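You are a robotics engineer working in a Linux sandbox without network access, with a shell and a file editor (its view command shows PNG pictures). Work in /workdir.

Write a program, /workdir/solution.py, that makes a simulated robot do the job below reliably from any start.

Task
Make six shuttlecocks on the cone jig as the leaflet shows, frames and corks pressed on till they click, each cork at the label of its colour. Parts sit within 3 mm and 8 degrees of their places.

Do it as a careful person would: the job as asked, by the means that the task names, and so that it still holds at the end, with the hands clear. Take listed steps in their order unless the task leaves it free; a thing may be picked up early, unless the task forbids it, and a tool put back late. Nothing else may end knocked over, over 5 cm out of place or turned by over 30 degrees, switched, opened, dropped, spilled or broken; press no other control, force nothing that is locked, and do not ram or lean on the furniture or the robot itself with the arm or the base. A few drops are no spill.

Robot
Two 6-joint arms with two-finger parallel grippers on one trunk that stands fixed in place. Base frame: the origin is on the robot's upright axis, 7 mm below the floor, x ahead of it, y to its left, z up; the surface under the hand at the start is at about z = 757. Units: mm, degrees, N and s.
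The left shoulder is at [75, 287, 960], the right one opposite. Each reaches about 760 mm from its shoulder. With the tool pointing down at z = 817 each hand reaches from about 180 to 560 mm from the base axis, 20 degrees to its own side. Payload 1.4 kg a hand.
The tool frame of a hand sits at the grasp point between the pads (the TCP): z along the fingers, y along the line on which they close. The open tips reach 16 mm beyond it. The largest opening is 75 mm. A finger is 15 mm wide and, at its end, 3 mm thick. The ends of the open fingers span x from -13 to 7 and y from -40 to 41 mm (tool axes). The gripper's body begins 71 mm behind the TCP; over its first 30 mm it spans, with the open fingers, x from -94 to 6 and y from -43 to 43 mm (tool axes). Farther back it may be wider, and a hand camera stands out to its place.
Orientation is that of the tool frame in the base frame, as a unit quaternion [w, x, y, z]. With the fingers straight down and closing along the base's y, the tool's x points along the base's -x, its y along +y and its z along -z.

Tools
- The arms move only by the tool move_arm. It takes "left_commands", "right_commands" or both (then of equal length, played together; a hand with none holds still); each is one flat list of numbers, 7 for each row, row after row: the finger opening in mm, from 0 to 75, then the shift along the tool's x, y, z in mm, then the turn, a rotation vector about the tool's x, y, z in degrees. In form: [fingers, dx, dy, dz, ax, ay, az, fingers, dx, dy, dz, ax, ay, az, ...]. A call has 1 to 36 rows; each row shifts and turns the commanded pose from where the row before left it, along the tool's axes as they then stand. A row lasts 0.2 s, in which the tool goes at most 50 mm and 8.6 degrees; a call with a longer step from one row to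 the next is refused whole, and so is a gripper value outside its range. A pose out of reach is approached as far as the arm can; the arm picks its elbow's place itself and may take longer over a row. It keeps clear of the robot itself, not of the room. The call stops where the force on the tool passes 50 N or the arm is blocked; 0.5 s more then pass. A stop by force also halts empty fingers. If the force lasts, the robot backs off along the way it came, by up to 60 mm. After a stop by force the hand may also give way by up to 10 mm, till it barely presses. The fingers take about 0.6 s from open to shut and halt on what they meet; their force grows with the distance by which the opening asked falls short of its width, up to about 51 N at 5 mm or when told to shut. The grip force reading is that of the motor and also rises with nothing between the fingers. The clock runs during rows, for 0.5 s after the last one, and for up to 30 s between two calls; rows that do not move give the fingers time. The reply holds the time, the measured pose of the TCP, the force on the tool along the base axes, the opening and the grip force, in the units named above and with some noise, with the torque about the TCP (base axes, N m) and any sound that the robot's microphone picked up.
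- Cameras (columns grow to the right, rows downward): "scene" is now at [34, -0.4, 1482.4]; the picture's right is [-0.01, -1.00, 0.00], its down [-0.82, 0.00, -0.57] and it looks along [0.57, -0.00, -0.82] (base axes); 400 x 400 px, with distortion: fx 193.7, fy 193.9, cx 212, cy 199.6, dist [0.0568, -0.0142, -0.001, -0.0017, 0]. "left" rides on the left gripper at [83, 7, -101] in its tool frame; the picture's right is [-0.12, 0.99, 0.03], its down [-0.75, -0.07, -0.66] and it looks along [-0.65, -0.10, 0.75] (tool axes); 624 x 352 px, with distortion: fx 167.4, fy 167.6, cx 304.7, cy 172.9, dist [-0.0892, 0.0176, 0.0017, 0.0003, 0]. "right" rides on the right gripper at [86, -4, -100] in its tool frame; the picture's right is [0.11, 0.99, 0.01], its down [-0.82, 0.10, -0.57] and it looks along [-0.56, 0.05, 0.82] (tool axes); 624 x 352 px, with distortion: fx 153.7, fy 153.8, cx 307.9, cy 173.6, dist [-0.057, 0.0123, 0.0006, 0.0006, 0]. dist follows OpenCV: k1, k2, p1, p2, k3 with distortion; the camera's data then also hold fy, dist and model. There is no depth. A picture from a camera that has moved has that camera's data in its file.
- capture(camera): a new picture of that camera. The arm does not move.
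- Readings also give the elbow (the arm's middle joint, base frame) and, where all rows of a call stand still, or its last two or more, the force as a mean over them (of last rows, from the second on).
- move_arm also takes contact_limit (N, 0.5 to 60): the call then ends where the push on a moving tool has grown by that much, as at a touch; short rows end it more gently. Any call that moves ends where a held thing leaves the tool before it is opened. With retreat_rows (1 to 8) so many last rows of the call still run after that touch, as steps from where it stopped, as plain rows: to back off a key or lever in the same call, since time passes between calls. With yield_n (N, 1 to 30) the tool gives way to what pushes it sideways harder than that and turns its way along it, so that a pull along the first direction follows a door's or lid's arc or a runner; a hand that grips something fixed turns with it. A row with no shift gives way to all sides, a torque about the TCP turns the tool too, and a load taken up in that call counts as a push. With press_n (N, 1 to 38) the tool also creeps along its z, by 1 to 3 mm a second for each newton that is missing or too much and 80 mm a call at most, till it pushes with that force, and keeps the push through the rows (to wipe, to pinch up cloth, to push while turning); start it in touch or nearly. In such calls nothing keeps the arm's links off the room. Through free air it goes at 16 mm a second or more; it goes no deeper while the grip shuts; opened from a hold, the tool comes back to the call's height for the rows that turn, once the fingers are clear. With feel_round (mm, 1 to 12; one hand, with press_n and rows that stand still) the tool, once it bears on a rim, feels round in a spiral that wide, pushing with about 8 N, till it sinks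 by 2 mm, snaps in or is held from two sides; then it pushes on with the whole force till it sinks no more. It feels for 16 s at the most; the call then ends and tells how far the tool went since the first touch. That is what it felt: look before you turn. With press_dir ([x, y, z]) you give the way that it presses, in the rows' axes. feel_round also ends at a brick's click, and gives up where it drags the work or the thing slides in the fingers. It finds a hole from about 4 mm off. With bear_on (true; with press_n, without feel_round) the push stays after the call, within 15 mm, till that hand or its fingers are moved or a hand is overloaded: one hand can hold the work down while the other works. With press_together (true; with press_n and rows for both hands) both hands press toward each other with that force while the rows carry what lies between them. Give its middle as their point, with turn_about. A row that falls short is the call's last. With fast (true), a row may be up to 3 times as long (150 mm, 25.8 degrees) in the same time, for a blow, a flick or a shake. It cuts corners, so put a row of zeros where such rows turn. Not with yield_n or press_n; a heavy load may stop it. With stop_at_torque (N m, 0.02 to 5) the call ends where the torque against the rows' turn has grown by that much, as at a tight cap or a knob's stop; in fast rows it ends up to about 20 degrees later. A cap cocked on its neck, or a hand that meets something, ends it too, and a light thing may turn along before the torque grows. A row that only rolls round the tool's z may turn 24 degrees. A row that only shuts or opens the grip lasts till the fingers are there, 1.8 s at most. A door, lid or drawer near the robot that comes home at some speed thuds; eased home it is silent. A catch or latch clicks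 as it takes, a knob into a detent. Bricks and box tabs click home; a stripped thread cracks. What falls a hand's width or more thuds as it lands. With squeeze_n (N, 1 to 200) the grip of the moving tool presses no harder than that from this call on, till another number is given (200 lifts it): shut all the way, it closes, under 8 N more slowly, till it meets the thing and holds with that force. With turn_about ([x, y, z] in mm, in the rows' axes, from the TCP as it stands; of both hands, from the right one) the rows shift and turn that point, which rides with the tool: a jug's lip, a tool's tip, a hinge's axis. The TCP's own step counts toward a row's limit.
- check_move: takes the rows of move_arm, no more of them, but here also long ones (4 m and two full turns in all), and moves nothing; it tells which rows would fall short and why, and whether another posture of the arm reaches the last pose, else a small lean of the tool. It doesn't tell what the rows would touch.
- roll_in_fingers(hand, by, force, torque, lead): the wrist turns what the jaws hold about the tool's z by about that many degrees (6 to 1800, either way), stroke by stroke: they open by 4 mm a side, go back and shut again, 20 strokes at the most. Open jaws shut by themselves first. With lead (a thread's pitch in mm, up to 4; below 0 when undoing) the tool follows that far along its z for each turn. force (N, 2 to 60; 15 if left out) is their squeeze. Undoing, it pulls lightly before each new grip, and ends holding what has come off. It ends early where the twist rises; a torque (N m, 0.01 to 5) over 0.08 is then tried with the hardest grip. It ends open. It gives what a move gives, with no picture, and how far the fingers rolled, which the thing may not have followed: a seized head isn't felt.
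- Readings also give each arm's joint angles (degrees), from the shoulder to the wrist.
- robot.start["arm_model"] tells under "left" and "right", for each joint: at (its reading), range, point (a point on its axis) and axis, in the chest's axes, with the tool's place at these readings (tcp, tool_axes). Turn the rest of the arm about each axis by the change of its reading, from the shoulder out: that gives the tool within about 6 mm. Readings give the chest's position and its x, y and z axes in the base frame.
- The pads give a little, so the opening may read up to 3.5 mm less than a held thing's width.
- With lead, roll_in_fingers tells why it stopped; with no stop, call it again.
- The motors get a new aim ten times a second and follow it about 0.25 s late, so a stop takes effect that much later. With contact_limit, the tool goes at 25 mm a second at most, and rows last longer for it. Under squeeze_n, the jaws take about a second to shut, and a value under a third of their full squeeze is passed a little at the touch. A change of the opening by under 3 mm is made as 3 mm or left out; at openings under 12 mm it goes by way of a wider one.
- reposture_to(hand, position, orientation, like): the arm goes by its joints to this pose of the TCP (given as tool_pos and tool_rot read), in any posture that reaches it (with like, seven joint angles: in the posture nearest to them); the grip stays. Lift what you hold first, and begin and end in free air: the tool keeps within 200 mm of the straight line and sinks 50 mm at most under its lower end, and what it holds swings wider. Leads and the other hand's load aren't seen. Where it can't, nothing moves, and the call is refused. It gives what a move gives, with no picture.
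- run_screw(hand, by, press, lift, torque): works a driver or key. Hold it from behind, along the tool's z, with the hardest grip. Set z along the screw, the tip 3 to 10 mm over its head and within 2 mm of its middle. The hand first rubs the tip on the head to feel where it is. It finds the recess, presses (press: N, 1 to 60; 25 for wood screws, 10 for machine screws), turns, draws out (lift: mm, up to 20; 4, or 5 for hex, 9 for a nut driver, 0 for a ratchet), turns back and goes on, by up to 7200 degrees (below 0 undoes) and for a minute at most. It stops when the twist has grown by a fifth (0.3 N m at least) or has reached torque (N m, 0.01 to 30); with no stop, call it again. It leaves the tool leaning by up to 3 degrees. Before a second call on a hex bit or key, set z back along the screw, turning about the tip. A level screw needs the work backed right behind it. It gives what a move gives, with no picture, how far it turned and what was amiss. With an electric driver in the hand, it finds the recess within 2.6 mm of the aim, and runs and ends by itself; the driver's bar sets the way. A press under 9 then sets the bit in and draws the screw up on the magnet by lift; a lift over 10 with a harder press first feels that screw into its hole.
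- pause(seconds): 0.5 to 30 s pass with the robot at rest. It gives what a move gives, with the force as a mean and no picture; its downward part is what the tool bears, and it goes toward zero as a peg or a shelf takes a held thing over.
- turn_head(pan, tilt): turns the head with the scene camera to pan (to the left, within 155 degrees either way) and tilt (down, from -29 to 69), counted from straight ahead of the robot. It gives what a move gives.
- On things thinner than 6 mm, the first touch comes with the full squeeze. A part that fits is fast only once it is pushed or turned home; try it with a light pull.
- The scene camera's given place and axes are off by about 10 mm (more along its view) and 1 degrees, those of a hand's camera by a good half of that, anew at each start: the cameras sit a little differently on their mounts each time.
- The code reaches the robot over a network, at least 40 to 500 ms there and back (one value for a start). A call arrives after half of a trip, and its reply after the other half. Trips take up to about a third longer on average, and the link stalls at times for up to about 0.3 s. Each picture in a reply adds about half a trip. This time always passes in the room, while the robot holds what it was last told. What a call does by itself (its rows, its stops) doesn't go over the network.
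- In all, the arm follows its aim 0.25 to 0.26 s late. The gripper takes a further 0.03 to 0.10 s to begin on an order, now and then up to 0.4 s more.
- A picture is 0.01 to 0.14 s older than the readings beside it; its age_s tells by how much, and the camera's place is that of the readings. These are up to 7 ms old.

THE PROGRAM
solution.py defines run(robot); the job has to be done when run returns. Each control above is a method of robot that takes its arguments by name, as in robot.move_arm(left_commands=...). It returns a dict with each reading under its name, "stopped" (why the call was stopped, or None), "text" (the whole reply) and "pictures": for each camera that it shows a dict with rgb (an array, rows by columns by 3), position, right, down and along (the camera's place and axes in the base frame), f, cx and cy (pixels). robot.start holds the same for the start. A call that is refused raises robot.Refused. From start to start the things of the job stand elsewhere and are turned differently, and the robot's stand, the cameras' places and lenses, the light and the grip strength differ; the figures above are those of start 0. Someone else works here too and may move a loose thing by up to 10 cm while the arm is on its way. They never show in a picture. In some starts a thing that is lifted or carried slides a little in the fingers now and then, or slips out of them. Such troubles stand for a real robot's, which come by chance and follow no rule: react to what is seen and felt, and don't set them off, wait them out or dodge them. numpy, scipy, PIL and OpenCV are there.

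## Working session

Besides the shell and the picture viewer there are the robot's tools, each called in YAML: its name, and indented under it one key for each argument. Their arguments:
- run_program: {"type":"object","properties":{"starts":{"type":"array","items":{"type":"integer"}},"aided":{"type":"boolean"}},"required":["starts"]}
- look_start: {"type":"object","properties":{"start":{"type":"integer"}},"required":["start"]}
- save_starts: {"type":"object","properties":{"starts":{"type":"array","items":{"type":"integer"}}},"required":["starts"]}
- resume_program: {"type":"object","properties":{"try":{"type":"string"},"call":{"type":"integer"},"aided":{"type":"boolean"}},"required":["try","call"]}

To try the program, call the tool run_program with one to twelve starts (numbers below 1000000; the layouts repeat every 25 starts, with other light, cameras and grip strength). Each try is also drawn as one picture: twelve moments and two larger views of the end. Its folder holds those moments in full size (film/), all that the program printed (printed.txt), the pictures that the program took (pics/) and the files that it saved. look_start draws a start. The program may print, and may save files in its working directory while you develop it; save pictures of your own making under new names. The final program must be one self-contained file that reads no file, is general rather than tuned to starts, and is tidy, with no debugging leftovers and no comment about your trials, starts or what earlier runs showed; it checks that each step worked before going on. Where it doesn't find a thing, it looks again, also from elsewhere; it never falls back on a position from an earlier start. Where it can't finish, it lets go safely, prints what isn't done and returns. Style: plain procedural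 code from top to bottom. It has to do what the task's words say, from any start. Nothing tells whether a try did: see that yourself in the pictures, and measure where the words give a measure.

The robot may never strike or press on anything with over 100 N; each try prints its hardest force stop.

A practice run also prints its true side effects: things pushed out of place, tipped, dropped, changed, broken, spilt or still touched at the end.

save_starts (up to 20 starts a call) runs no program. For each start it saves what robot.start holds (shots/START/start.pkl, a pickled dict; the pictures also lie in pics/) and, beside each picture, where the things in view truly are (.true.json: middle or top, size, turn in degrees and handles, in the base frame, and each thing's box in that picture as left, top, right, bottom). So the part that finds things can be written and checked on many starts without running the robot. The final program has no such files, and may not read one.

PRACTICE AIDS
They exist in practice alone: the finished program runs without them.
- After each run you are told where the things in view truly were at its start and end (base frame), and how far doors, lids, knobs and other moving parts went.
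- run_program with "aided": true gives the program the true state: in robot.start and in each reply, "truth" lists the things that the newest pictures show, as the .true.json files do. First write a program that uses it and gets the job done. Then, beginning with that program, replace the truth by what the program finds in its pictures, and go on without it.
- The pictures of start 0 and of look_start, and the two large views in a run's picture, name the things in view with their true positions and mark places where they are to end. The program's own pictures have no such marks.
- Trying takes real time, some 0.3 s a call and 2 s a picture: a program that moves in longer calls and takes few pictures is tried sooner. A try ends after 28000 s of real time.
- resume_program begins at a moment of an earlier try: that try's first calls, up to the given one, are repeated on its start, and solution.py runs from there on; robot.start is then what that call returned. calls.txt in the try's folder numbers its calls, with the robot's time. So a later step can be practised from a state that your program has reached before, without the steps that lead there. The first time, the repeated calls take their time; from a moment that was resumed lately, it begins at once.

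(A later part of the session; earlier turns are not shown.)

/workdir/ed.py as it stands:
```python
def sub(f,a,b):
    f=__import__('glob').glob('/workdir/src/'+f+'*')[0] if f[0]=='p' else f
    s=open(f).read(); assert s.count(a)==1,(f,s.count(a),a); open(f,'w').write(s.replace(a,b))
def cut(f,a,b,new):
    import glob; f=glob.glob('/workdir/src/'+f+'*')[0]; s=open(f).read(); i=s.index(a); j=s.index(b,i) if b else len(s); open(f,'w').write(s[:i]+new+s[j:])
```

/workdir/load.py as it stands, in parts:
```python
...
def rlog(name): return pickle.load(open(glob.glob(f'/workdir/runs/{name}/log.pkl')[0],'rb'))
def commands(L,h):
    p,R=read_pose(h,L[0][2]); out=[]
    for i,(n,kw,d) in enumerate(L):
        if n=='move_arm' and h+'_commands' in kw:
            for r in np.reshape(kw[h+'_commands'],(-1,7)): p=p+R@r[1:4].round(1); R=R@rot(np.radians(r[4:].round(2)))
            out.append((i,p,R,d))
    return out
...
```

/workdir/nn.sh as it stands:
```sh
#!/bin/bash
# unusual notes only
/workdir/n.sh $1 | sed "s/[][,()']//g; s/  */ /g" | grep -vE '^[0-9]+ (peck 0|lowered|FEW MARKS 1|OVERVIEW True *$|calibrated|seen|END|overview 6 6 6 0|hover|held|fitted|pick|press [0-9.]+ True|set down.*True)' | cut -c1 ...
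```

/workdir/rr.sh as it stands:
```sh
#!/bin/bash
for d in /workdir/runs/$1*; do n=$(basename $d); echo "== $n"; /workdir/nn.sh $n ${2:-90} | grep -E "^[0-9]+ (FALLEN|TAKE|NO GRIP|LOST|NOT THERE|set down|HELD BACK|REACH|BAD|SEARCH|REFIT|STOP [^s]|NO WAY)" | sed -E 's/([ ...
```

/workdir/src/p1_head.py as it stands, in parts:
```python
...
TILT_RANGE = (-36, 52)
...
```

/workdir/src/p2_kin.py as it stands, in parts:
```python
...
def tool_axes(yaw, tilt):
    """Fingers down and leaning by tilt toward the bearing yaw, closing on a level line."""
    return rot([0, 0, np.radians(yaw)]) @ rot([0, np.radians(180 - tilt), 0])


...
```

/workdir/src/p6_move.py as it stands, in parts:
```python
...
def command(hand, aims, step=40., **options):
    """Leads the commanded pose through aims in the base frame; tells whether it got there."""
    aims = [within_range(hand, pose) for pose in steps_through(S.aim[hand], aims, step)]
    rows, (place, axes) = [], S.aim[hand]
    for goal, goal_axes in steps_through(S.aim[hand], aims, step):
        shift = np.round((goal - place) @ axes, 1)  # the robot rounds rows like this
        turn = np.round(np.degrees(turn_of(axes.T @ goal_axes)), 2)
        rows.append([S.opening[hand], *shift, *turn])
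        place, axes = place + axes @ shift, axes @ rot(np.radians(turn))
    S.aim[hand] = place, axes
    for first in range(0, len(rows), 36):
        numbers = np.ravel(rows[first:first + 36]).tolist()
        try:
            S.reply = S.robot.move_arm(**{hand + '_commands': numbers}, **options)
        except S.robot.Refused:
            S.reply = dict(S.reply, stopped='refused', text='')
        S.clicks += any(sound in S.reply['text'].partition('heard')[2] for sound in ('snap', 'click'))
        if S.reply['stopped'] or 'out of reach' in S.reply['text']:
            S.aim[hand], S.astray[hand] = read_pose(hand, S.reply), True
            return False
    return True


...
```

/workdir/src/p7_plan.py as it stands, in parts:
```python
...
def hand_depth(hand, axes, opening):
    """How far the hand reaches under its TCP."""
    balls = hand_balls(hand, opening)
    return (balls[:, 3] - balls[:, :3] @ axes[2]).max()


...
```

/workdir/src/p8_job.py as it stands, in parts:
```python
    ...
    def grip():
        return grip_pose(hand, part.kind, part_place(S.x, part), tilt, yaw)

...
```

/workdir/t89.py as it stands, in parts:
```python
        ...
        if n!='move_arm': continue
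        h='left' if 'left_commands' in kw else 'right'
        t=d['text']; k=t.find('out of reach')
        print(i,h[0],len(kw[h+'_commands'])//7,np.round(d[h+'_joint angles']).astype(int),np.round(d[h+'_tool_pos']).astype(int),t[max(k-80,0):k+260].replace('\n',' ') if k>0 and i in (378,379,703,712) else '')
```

run_program:
  starts: [337,342,347,348,350,351]
  aided: true

```text
start 337: the program ran to its end; ended at 3312 s after 1305 calls; force stops 0; side effects: none; picture: runs/042_start337/film.png
truly, at the start (base frame, mm): feather crown middle [414.0, 243.0, 768.0], turned -161.0 degrees; feather crown middle [294.0, 144.0, 768.0], turned 63.0 degrees; feather crown middle [305.0, 333.0, 768.0], turned -126.0 degrees; feather crown middle [658.0, 326.0, 768.0], turned -31.0 degrees; feather crown middle [538.0, 284.0, 768.0], turned -24.0 degrees; feather crown middle [654.0, -297.0, 768.0], turned 160.0 degrees; nylon frame middle [305.0, -67.0, 769.0], turned -127.0 degrees; green-striped cork middle [272.0, -237.0, 760.0], turned -64.0 degrees; nylon frame middle [291.0, -186.0, 769.0], turned 86.0 degrees; green-striped cork middle [420.0, -356.0, 760.0], turned -57.0 degrees; nylon frame middle [527.0, 367.0, 769.0], turned -16.0 degrees; blue-striped cork middle [419.0, -445.0, 760.0], turned 65.0 degrees; nylon frame middle [472.0, -254.0, 769.0], turned 167.0 degrees; blue-striped cork middle [269.0, -288.0, 760.0], turned -49.0 degrees; nylon frame middle [567.0, -73.0, 769.0], turned 128.0 degrees; red-striped cork middle [315.0, -454.0, 760.0], turned 121.0 degrees
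truly, at the end (base frame, mm): feather crown middle [417.0, 127.0, 782.0], turned -179.0 degrees; feather crown middle [485.0, -62.0, 782.0], turned 40.0 degrees; feather crown middle [409.0, 38.0, 782.0], turned -175.0 degrees; feather crown middle [495.0, 29.0, 782.0], turned -86.0 degrees; feather crown middle [504.0, 120.0, 782.0], turned -43.0 degrees; feather crown middle [399.0, -53.0, 782.0], turned -141.0 degrees; nylon frame middle [417.0, 127.0, 817.0], turned -23.0 degrees; green-striped cork middle [504.0, 120.0, 842.0], turned -20.0 degrees; nylon frame middle [485.0, -62.0, 817.0], turned 89.0 degrees; green-striped cork middle [417.0, 127.0, 842.0], turned 1.0 degrees; nylon frame middle [504.0, 120.0, 817.0], turned -44.0 degrees; blue-striped cork middle [495.0, 29.0, 842.0], turned 125.0 degrees; nylon frame middle [409.0, 38.0, 817.0], turned -154.0 degrees; blue-striped cork middle [269.0, -288.0, 760.0], turned -49.0 degrees; nylon frame middle [495.0, 29.0, 817.0], turned 143.0 degrees; red-striped cork middle [315.0, -454.0, 760.0], turned 121.0 degrees
Not done: the near cone at the blue label lacks its cork.
Not done: the near cone at the red label lacks its frame, cork.

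start 342: the program ran to its end; ended at 3870 s after 1639 calls; force stops 2, the hardest at 56 N; side effects: none; picture: runs/042_start342/film.png
truly, at the start (base frame, mm): feather crown middle [584.0, 373.0, 779.0], turned -56.0 degrees; feather crown middle [409.0, 388.0, 779.0], turned -66.0 degrees; feather crown middle [497.0, -238.0, 779.0], turned -157.0 degrees; feather crown middle [554.0, 250.0, 779.0], turned -106.0 degrees; feather crown middle [687.0, 306.0, 779.0], turned 106.0 degrees; feather crown middle [418.0, 255.0, 779.0], turned -143.0 degrees; nylon frame middle [362.0, -110.0, 779.0], turned 101.0 degrees; green-striped cork middle [522.0, -353.0, 770.0], turned -113.0 degrees; nylon frame middle [390.0, 91.0, 779.0], turned -65.0 degrees; green-striped cork middle [587.0, -361.0, 770.0], turned -25.0 degrees; nylon frame middle [494.0, -156.0, 779.0], turned -93.0 degrees; blue-striped cork middle [427.0, -295.0, 770.0], turned -10.0 degrees; nylon frame middle [417.0, -214.0, 779.0], turned -32.0 degrees; blue-striped cork middle [316.0, -157.0, 770.0], turned 78.0 degrees; nylon frame middle [643.0, -207.0, 779.0], turned 123.0 degrees; red-striped cork middle [481.0, -329.0, 770.0], turned 136.0 degrees
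truly, at the end (base frame, mm): feather crown middle [497.0, -51.0, 795.0], turned -178.0 degrees; feather crown middle [508.0, 52.0, 795.0], turned -175.0 degrees; feather crown middle [593.0, -62.0, 795.0], turned -127.0 degrees; feather crown middle [518.0, 153.0, 795.0], turned -117.0 degrees; feather crown middle [605.0, 40.0, 795.0], turned 72.0 degrees; feather crown middle [616.0, 143.0, 795.0], turned -138.0 degrees; nylon frame middle [616.0, 143.0, 834.0], turned 157.0 degrees; green-striped cork middle [522.0, -353.0, 770.0], turned -113.0 degrees; nylon frame middle [517.0, 382.0, 774.0], turned -180.0 degrees; green-striped cork middle [616.0, 143.0, 863.0], turned 46.0 degrees; nylon frame middle [497.0, -51.0, 834.0], turned -158.0 degrees; blue-striped cork middle [605.0, 40.0, 863.0], turned 60.0 degrees; nylon frame middle [605.0, 40.0, 834.0], turned 4.0 degrees; blue-striped cork middle [346.0, 60.0, 770.0], turned 99.0 degrees; nylon frame middle [363.0, -391.0, 774.0], turned 108.0 degrees; red-striped cork middle [593.0, -62.0, 863.0], turned 165.0 degrees
Not done: the near cone at the green label lacks its frame, cork.
Not done: the near cone at the blue label lacks its frame, cork.
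Not done: the near cone at the red label lacks its frame, cork.

start 347: the program ran to its end; ended at 1969 s after 779 calls; force stops 0; side effects: none; picture: runs/042_start347/film.png
truly, at the start (base frame, mm): feather crown middle [352.0, 278.0, 775.0], turned -99.0 degrees; feather crown middle [358.0, -49.0, 775.0], turned -67.0 degrees; feather crown middle [344.0, -233.0, 775.0], turned 17.0 degrees; feather crown middle [514.0, 369.0, 775.0], turned -10.0 degrees; feather crown middle [342.0, 149.0, 775.0], turned 119.0 degrees; feather crown middle [405.0, -165.0, 775.0], turned -134.0 degrees; nylon frame middle [403.0, 380.0, 775.0], turned 85.0 degrees; green-striped cork middle [494.0, -457.0, 766.0], turned -94.0 degrees; nylon frame middle [508.0, 223.0, 775.0], turned -87.0 degrees; green-striped cork middle [430.0, -347.0, 766.0], turned 10.0 degrees; nylon frame middle [700.0, 265.0, 775.0], turned -63.0 degrees; blue-striped cork middle [404.0, -269.0, 766.0], turned 137.0 degrees; nylon frame middle [493.0, -154.0, 775.0], turned -7.0 degrees; blue-striped cork middle [562.0, -277.0, 766.0], turned 53.0 degrees; nylon frame middle [558.0, -178.0, 775.0], turned 3.0 degrees; red-striped cork middle [647.0, -325.0, 766.0], turned -23.0 degrees
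truly, at the end (base frame, mm): feather crown middle [484.0, 134.0, 789.0], turned -117.0 degrees; feather crown middle [479.0, 37.0, 789.0], turned -40.0 degrees; feather crown middle [472.0, -61.0, 789.0], turned 35.0 degrees; feather crown middle [570.0, 32.0, 789.0], turned -50.0 degrees; feather crown middle [577.0, 129.0, 789.0], turned 124.0 degrees; feather crown middle [564.0, -67.0, 789.0], turned -132.0 degrees; nylon frame middle [570.0, 32.0, 827.0], turned 45.0 degrees; green-striped cork middle [577.0, 129.0, 854.0], turned 6.0 degrees; nylon frame middle [577.0, 129.0, 827.0], turned -94.0 degrees; green-striped cork middle [484.0, 134.0, 854.0], turned 91.0 degrees; nylon frame middle [484.0, 134.0, 827.0], turned -83.0 degrees; blue-striped cork middle [570.0, 32.0, 854.0], turned -162.0 degrees; nylon frame middle [564.0, -67.0, 827.0], turned 0.0 degrees; blue-striped cork middle [479.0, 37.0, 854.0], turned 88.0 degrees; nylon frame middle [472.0, -61.0, 827.0], turned 33.0 degrees; red-striped cork middle [564.0, -67.0, 854.0], turned 4.0 degrees

start 348: the program ran to its end; ended at 3613 s after 1369 calls; force stops 0; side effects: batch cork was dropped, not set down; picture: runs/042_start348/film.png
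truly, at the start (base frame, mm): feather crown middle [724.0, -52.0, 764.0], turned -44.0 degrees; feather crown middle [287.0, 431.0, 764.0], turned 154.0 degrees; feather crown middle [560.0, -196.0, 764.0], turned 118.0 degrees; feather crown middle [510.0, -82.0, 764.0], turned -80.0 degrees; feather crown middle [496.0, 318.0, 764.0], turned -39.0 degrees; feather crown middle [500.0, 424.0, 764.0], turned 55.0 degrees; nylon frame middle [435.0, -97.0, 764.0], turned -29.0 degrees; green-striped cork middle [693.0, -326.0, 756.0], turned 50.0 degrees; nylon frame middle [348.0, -124.0, 764.0], turned -21.0 degrees; green-striped cork middle [476.0, -206.0, 756.0], turned 11.0 degrees; nylon frame middle [289.0, 314.0, 764.0], turned -73.0 degrees; blue-striped cork middle [656.0, -266.0, 756.0], turned -76.0 degrees; nylon frame middle [357.0, 140.0, 764.0], turned -176.0 degrees; blue-striped cork middle [541.0, -287.0, 756.0], turned -73.0 degrees; nylon frame middle [573.0, -123.0, 764.0], turned -159.0 degrees; red-striped cork middle [720.0, -196.0, 756.0], turned -152.0 degrees
truly, at the end (base frame, mm): feather crown middle [575.0, 17.0, 779.0], turned -57.0 degrees; feather crown middle [477.0, 104.0, 779.0], turned 116.0 degrees; feather crown middle [485.0, 8.0, 779.0], turned 139.0 degrees; feather crown middle [569.0, 112.0, 779.0], turned -66.0 degrees; feather crown middle [470.0, 198.0, 779.0], turned -57.0 degrees; feather crown middle [560.0, 206.0, 779.0], turned 30.0 degrees; nylon frame middle [477.0, 104.0, 815.0], turned -95.0 degrees; green-striped cork middle [470.0, 198.0, 842.0], turned 133.0 degrees; nylon frame middle [560.0, 206.0, 815.0], turned 29.0 degrees; green-striped cork middle [560.0, 206.0, 842.0], turned 81.0 degrees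; nylon frame middle [521.0, 118.0, 772.0], turned -18.0 degrees; blue-striped cork middle [569.0, 112.0, 842.0], turned -8.0 degrees; nylon frame middle [569.0, 112.0, 815.0], turned -169.0 degrees; blue-striped cork middle [433.0, 41.0, 768.0], turned -18.0 degrees; nylon frame middle [485.0, 8.0, 815.0], turned -129.0 degrees; red-striped cork middle [720.0, -196.0, 756.0], turned -152.0 degrees
Not done: the far cone at the red label lacks its frame, cork.
Not done: the near cone at the blue label lacks its cork.

start 350: the program ran to its end; ended at 3917 s after 1575 calls; force stops 0; side effects: batch cork was dropped, not set down; picture: runs/042_start350/film.png
truly, at the start (base frame, mm): feather crown middle [332.0, -172.0, 777.0], turned 72.0 degrees; feather crown middle [730.0, 280.0, 777.0], turned 27.0 degrees; feather crown middle [388.0, 275.0, 777.0], turned 166.0 degrees; feather crown middle [337.0, -264.0, 777.0], turned -21.0 degrees; feather crown middle [598.0, 70.0, 777.0], turned 123.0 degrees; feather crown middle [528.0, 377.0, 777.0], turned 80.0 degrees; nylon frame middle [524.0, 220.0, 777.0], turned 136.0 degrees; green-striped cork middle [415.0, -333.0, 768.0], turned -113.0 degrees; nylon frame middle [248.0, -191.0, 777.0], turned 53.0 degrees; green-striped cork middle [466.0, -246.0, 768.0], turned -54.0 degrees; nylon frame middle [324.0, -89.0, 777.0], turned 7.0 degrees; blue-striped cork middle [346.0, -336.0, 768.0], turned 29.0 degrees; nylon frame middle [294.0, 161.0, 777.0], turned 49.0 degrees; blue-striped cork middle [571.0, -222.0, 768.0], turned 80.0 degrees; nylon frame middle [602.0, -60.0, 777.0], turned 76.0 degrees; red-striped cork middle [552.0, -459.0, 768.0], turned 119.0 degrees
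truly, at the end (base frame, mm): feather crown middle [419.0, -57.0, 791.0], turned 81.0 degrees; feather crown middle [509.0, -59.0, 791.0], turned -60.0 degrees; feather crown middle [422.0, 132.0, 791.0], turned 148.0 degrees; feather crown middle [421.0, 37.0, 791.0], turned 6.0 degrees; feather crown middle [510.0, 36.0, 791.0], turned 116.0 degrees; feather crown middle [511.0, 130.0, 791.0], turned 70.0 degrees; nylon frame middle [421.0, 37.0, 827.0], turned 109.0 degrees; green-striped cork middle [330.0, 125.0, 769.0], turned -83.0 degrees; nylon frame middle [509.0, -59.0, 827.0], turned 62.0 degrees; green-striped cork middle [511.0, 130.0, 853.0], turned 21.0 degrees; nylon frame middle [422.0, 132.0, 827.0], turned 38.0 degrees; blue-striped cork middle [421.0, 37.0, 853.0], turned 77.0 degrees; nylon frame middle [511.0, 130.0, 827.0], turned 58.0 degrees; blue-striped cork middle [510.0, 36.0, 853.0], turned 107.0 degrees; nylon frame middle [510.0, 36.0, 827.0], turned 86.0 degrees; red-striped cork middle [509.0, -59.0, 853.0], turned 165.0 degrees
Not done: the near cone at the green label lacks its cork.
Not done: the near cone at the red label lacks its frame, cork.

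start 351: the program ran to its end; ended at 1733 s after 768 calls; force stops 0; side effects: none; picture: runs/042_start351/film.png
truly, at the start (base frame, mm): feather crown middle [300.0, 345.0, 779.0], turned 119.0 degrees; feather crown middle [477.0, 264.0, 779.0], turned 166.0 degrees; feather crown middle [292.0, 19.0, 779.0], turned 93.0 degrees; feather crown middle [310.0, 159.0, 779.0], turned -140.0 degrees; feather crown middle [642.0, 282.0, 779.0], turned 90.0 degrees; feather crown middle [363.0, -150.0, 779.0], turned -139.0 degrees; nylon frame middle [302.0, -74.0, 779.0], turned 78.0 degrees; green-striped cork middle [475.0, -333.0, 770.0], turned -84.0 degrees; nylon frame middle [304.0, -193.0, 779.0], turned -144.0 degrees; green-striped cork middle [318.0, -309.0, 770.0], turned 26.0 degrees; nylon frame middle [360.0, -249.0, 779.0], turned 80.0 degrees; blue-striped cork middle [413.0, -369.0, 770.0], turned -174.0 degrees; nylon frame middle [594.0, 376.0, 779.0], turned 82.0 degrees; blue-striped cork middle [354.0, -456.0, 770.0], turned -18.0 degrees; nylon frame middle [438.0, -144.0, 779.0], turned 6.0 degrees; red-striped cork middle [540.0, -399.0, 770.0], turned -39.0 degrees
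truly, at the end (base frame, mm): feather crown middle [428.0, 40.0, 794.0], turned 72.0 degrees; feather crown middle [529.0, 130.0, 794.0], turned 153.0 degrees; feather crown middle [419.0, -60.0, 794.0], turned 97.0 degrees; feather crown middle [436.0, 138.0, 794.0], turned -133.0 degrees; feather crown middle [521.0, 32.0, 794.0], turned 148.0 degrees; feather crown middle [514.0, -68.0, 794.0], turned -140.0 degrees; nylon frame middle [436.0, 138.0, 832.0], turned 113.0 degrees; green-striped cork middle [529.0, 130.0, 859.0], turned 7.0 degrees; nylon frame middle [529.0, 130.0, 832.0], turned -79.0 degrees; green-striped cork middle [436.0, 138.0, 859.0], turned 117.0 degrees; nylon frame middle [419.0, -60.0, 832.0], turned 105.0 degrees; blue-striped cork middle [521.0, 32.0, 859.0], turned -128.0 degrees; nylon frame middle [521.0, 32.0, 832.0], turned 58.0 degrees; blue-striped cork middle [428.0, 40.0, 859.0], turned 53.0 degrees; nylon frame middle [514.0, -68.0, 832.0], turned 10.0 degrees; red-striped cork middle [514.0, -68.0, 859.0], turned 0.0 degrees
```

```bash
cd /workdir && for s in 337 342 348 350; do ./rr.sh 042_start$s 62 400 | tr ';' '\n' | grep -vE 'FALLEN\? [a-z]+ -?0\.[012]|SEARCH' | sed -E 's/staged drop [0-9]+//; s/(TAKE [a-z]+ \S+ \S+ \S+ \S+ \S+).*/\1/; s/FALLEN/F/; s/NOT THERE/NT/' | awk '{k=$2" "$3" "int($5/12)" "int($6/12); if(c[k]++<2) print}' | head -26 | paste -sd';'; done
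```

```text
== 042_start337;111 LOST crown ;250 LOST frame ;274 F? frame 0.45 382 -2.8 30 4. 0.4 99;286 F frame 0.63 382 -4. 30 0.3 0.8 100 ;293 TAKE right 11 -5.05 -0.00 12 25;385 LOST frame ;396 NT cork 409 -249;408 F? frame 0.84 413 -248 13 -85 -46 -20;415 TAKE right 34 21 -0.00 32 25;425 set down 380 -220 19 False;486 NT frame 370 -224;498 F? frame 0.87 361 -226 13 -96 -21 -18;505 TAKE right 24 -1.35 0.00 24 24;515 set down 380 -220 19 False;521 NT frame 372 -227;533 F? frame 0.86 362 -226 14 -95 -25 -18;568 F? frame 0.86 357 -218 14 -92 -32 -19;603 F? frame 0.87 359 -224 13 -95 -24 -18;850 REACH;850 BAD WIDTH 38 False;888 BAD WIDTH 39 False;892 HELD BACK -0.8 -0.2 11;894 HELD BACK -1.4 -0.2 11 ;906 REACH
== 042_start342;87 LOST crown ;99 REFIT crown;199 NT frame 354 -108;260 LOST frame ;275 NT crown 568 -183;287 F? frame 0.76 581 -192 17 -29 -92 -22;294 TAKE right 34 62 0.00 32 28;304 set down 420 -400 21 False;314 NT frame 418 -400 ;388 LOST frame ;404 F? frame 0.85 399 -393 15 -92 29 -22;411 TAKE right 35 -2.22 -0.00 32 29;421 set down 400 -400 21 False;453 NT frame 398 -400;465 F? frame 0.84 379 -393 15 -93 27 -21;472 TAKE right 34 -0.13 -0.00 32 29;499 F? frame 0.60 529 88 32 50 -82 -23;508 F frame 0.64 530 88 30 54 -80 -23;513 HELD BACK 12 -1.2 37;518 HELD BACK 11 6.5 31;523 HELD BACK 8.2 1.8 13;525 HELD BACK 8.7 2.1 12;531 TAKE right -27 -100 0.54 -16 0.00;534 REACH;547 NT cork 281 -84
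== 042_start348;110 LOST crown ;127 F? crown 0.35 637 207 20 -17 94 -28;136 F crown 0.37 640 209 18 -23 94 -23;145 F? crown 0.32 649 48 23 -8.9 -99 -6.1;154 F crown 0.35 645 83 46 -43 38 81;259 F? crown 0.35 637 209 20 -18 94 -27;268 F crown 0.38 642 211 17 -17 94 -26;277 F? crown 0.32 651 49 22 -9. -99 -5.2;286 F crown 0.34 645 84 46 -41 38 82;349 NT crown 561 -119;362 F? crown 0.61 539 -120 20 -41 -87 -24;370 TAKE right 52 44 0.00 -36 41;447 LOST frame ;487 NT frame 375 58;499 F? frame 0.90 384 58 15 94 15 -27;509 TAKE left -13 44 0.01 -8 25;519 set down 320 60 20 False;525 NT frame 326 69;537 F? frame 0.89 335 72 15 80 54 -23;544 TAKE left -11 71 0.01 -8 26;554 set down 320 80 20 False;560 NT frame 324 91;572 F? frame 0.88 333 93 15 82 46 -33;579 TAKE left -9.70 64 0.00 0 26;589 set down 320 80 20 False
== 042_start350;119 LOST crown ;273 LOST frame ;293 NT frame 423 -266 ;305 F? frame 0.82 417 -261 19 -32 49 -80;315 TAKE left 43 0.80 0.00 0 0.00;329 NT frame 430 -287;341 F? frame 0.87 428 -279 14 -37 88 -26;349 TAKE right 45 -72 -0.01 -36 25;439 LOST frame ;480 NT frame 333 58;496 F? frame 0.91 333 52 15 40 -88 -24;509 TAKE right 46 60 -0.29 -36 8.00;526 NT frame 329 75;538 F? frame 0.92 332 73 15 94 -25 -20;546 TAKE left -17 25 -0.03 -16 32;556 set down 260 20 19 False;569 NT frame 264 23;585 F? frame 0.91 277 26 16 87 41 -25;592 TAKE left -12 74 0.01 -8 25;602 set down 260 20 19 False;636 NT frame 273 29;648 F? frame 0.90 276 29 15 91 32 -23;658 TAKE right -3.75 -36 -0.00 0 25;662 REACH;664 REACH
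```

```bash
cd /workdir && cat > e21.py <<'E'
from ed import sub, cut
sub('p7', "(75, -75) if sideways", "(90, -90) if sideways")
sub('p7', "    if abs(grip.slant - tilt) < 27:\n", "    if abs(grip.slant - tilt) < TOPPLES[part.kind]:\n")
sub('p7', '''        turn, tilt = axes @ tool_axes(spin, slant), np.clip(slant, *TILT_RANGE)
''', '''        turn, lean = axes @ tool_axes(spin, slant), abs(slant - np.clip(slant, *TILT_RANGE))
''')
cut('p7', "            cost = (abs(slant - tilt) / 4", "            grips.append(", '''            cost = (lean / 5 + 14 * (lean >= TOPPLES[fallen.kind]) + (abs(slant - 16) + swing) / 30
                    + 12 * abs(turn[2, 1]) - gap / 2 - height / 3
                    + .7 * max(10 - room, 0) + 3 * max(2 - room, 0) + .25 * max(26 - spare, 0))
''')
sub('p7', "        room = min(pose[0][2] - hand_depth(hand, turn, opening),\n", "        room = min(2 + 2 * (pose[0][2] - hand_depth(hand, turn, opening)),\n")
sub('p1', "TILT_RANGE = (-36, 52)\n", "TILT_RANGE = (-36, 52)\nTOPPLES = {'crown': 42, 'frame': 30, 'cork': 30}  # a part that is let go with more lean falls over\n")
E
python3 e21.py; python3 - <<'E'
from load import *
L=rlog('042_start337')
for i in (846,848,850,892,906):
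    n,kw,d=L[i]; t=d['text']; k=t.find('out of reach')
    if n=='move_arm':
        h='left' if 'left_commands' in kw else 'right'; print(i,h,np.round(d[h+'_joint angles']),np.round(d[h+'_tool_pos']),t[k:k+170].split('\n')[0] if k>0 else '')
E
grep -B2 'STOP stopped' runs/042_start342/notes.txt | cut -c1-90
```

```text
846 right [  3.  -6.   0. 147.  26.  86. -13.] [ 269. -287.  827.] 
848 right [  3.   2.   0. 151.  13.  86. -13.] [ 267. -287.  788.] 
850 right [  3.   4.   0. 152.  11.  86. -13.] [ 266. -287.  779.] out of reach, approached as far as the arm can: row 6 (row 6: the arm would meet the robot's body; short by 3.0 mm and 0.0 degrees)
892 right [  3.  -8.   0. 145.  29.  86. -13.] [ 268. -287.  839.] 
906 right [  3.   5.   0. 152.  11.  86. -13.] [ 266. -288.  778.] out of reach, approached as far as the arm can: row 6 (row 6: the arm would meet the robot's body; short by 3.0 mm and 0.0 degrees)
[523] HELD BACK [ 8.2  1.8 13.1]
[525] HELD BACK [ 8.7  2.1 12.6]
[529] STOP stopped in row 2 (right hand): the force on the tool passed its limit 
--
[1308] FALLEN? frame 0.47 [585.7  93.8  30.4] [ 97.3  -9.2 -21.4]
[1317] FALLEN frame 0.46 [585.9  94.3  30.4] [ 97.2  -9.2 -21.6]
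[1325] STOP stopped in row 2 (left hand): the force on the tool passed its limit a
```

```bash
cd /workdir && ls && wc -l src/*.py && cat b.sh && cat mkfinal.py && cat xdrop.py
```

```text
all.sh
b.sh
dev.py
ds
ds.py
e1.py
e10.py
e11.py
e12.py
e13.py
e14.py
e15.py
e16.py
e17.py
e18.py
e19.py
e2.py
e20.py
e21.py
e3.py
e4.py
e5.py
e6.py
e7.py
e8.py
e9.py
ed.py
fall.py
fin.py
geo.py
load.py
m.py
mk.py
mkfinal.py
mont.py
n.sh
nn.sh
old
ov.py
pics
pm.py
rp.py
rr.sh
runs
shots
solution.py
src
st1.py
start0
t12.py
t13.py
t14.py
t15.py
t16.py
t17.py
t18.py
t20.py
t21.py
t22.py
t23.py
t24.py
t25.py
t26.py
t27.py
t28.py
t29.py
t30.py
t31.py
t32.py
t33.py
t34.py
t35.py
t36.py
t37.py
t38.py
t39.py
t40.py
t41.py
t42.py
t43.py
t44.py
t45.py
t46.py
t47.py
t48.py
t49.py
t50.py
t51.py
t52.py
t53.py
t54.py
t55.py
t56.py
t57.py
t58.py
t59.py
t60.py
t61.py
t62.py
t63.py
t64.py
t65.py
t66.py
t67.py
t68.py
t69.py
t70.py
t71.py
t72.py
t73.py
t74.py
t75.py
t76.py
t77.py
t78.py
t79.py
t80.py
t81.py
t82.py
t83.py
t84.py
t85.py
t86.py
t87.py
t88.py
t89.py
t90.py
t91.py
t92.py
t93.py
tr.py
v
x0.py
x1.py
x2.py
x20.py
x21.py
x22.py
x3.py
x30.py
x31.py
x32.py
x33.py
x4.py
x5.py
x6.py
xd.py
xdrop.py
xr.py
  145 src/p1_head.py
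  110 src/p2_kin.py
  322 src/p3_vision.py
  321 src/p4_map.py
  250 src/p5_scene.py
  107 src/p6_move.py
  309 src/p7_plan.py
  543 src/p8_job.py
 2107 total
#!/bin/bash
cd /workdir; cat src/p*.py dev.py "$@" > solution.py; python3 -c "import solution"
import glob,re
s=''.join(open(f).read().rstrip('\n')+'\n\n\n' for f in sorted(glob.glob('/workdir/src/p*.py')))
s=s.replace("""    agreed = observe(view, free)
    if len(agreed) < 2: say('FEW MARKS', len(agreed), bool(S.held))
    return agreed
""","    observe(view, free)\n")
s=re.sub(r"    else:\n +say\('HELD UNFIT'.*\n","",s)
s=re.sub(r"(?m)^ +say\(.*\n","",s)
assert 'say(' not in s
open('/workdir/solution.py','w').write(s.rstrip('\n')+'\n')
import random
_travel, CARRIES = travel, {}
DROP_AT = {"crown": (3,), "frame": (2, 5), "cork": (5,)}
def travel(hand, goal, fine=True):
    if S.held and length((tool_pose(hand)[0] - goal[0])[:2]) > 80 and goal[0][2] > 85 and abs((S.held.carry @ S.held.axes)[2, 2] - 1) < 1e-9:
        kind = S.held.part.kind; CARRIES[kind] = CARRIES.get(kind, 0) + 1
        if CARRIES[kind] in DROP_AT[kind]:
            real = S.robot.robot; rnd = random.Random(int(S.robot.start['left_tool_pos'][0] * 10) + sum(CARRIES.values()))
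            class Dropper:
                Refused = real.Refused
                def __getattr__(s, n): return getattr(real, n)
                def move_arm(s, **kw):
                    rows = np.reshape(kw.get(hand + '_commands', []), (-1, 7))
                    if len(rows) < 18: return real.move_arm(**kw)
                    k = rnd.randrange(1, max(len(rows) - 15, 3)); rows = rows[:k + 2]; rows[k:, 0] = 75
                    real.move_arm(**{hand + '_commands': rows.ravel().tolist()})
                    r = real.move_arm(**{hand + '_commands': [0, 0, 0, 0, 0, 0, 0]})
                    S.robot.robot = real
                    return dict(r, stopped='staged drop %d' % k)
            S.robot.robot = Dropper(); ok = _travel(hand, goal, fine); S.robot.robot = real
            return ok
    return _travel(hand, goal, fine)
```

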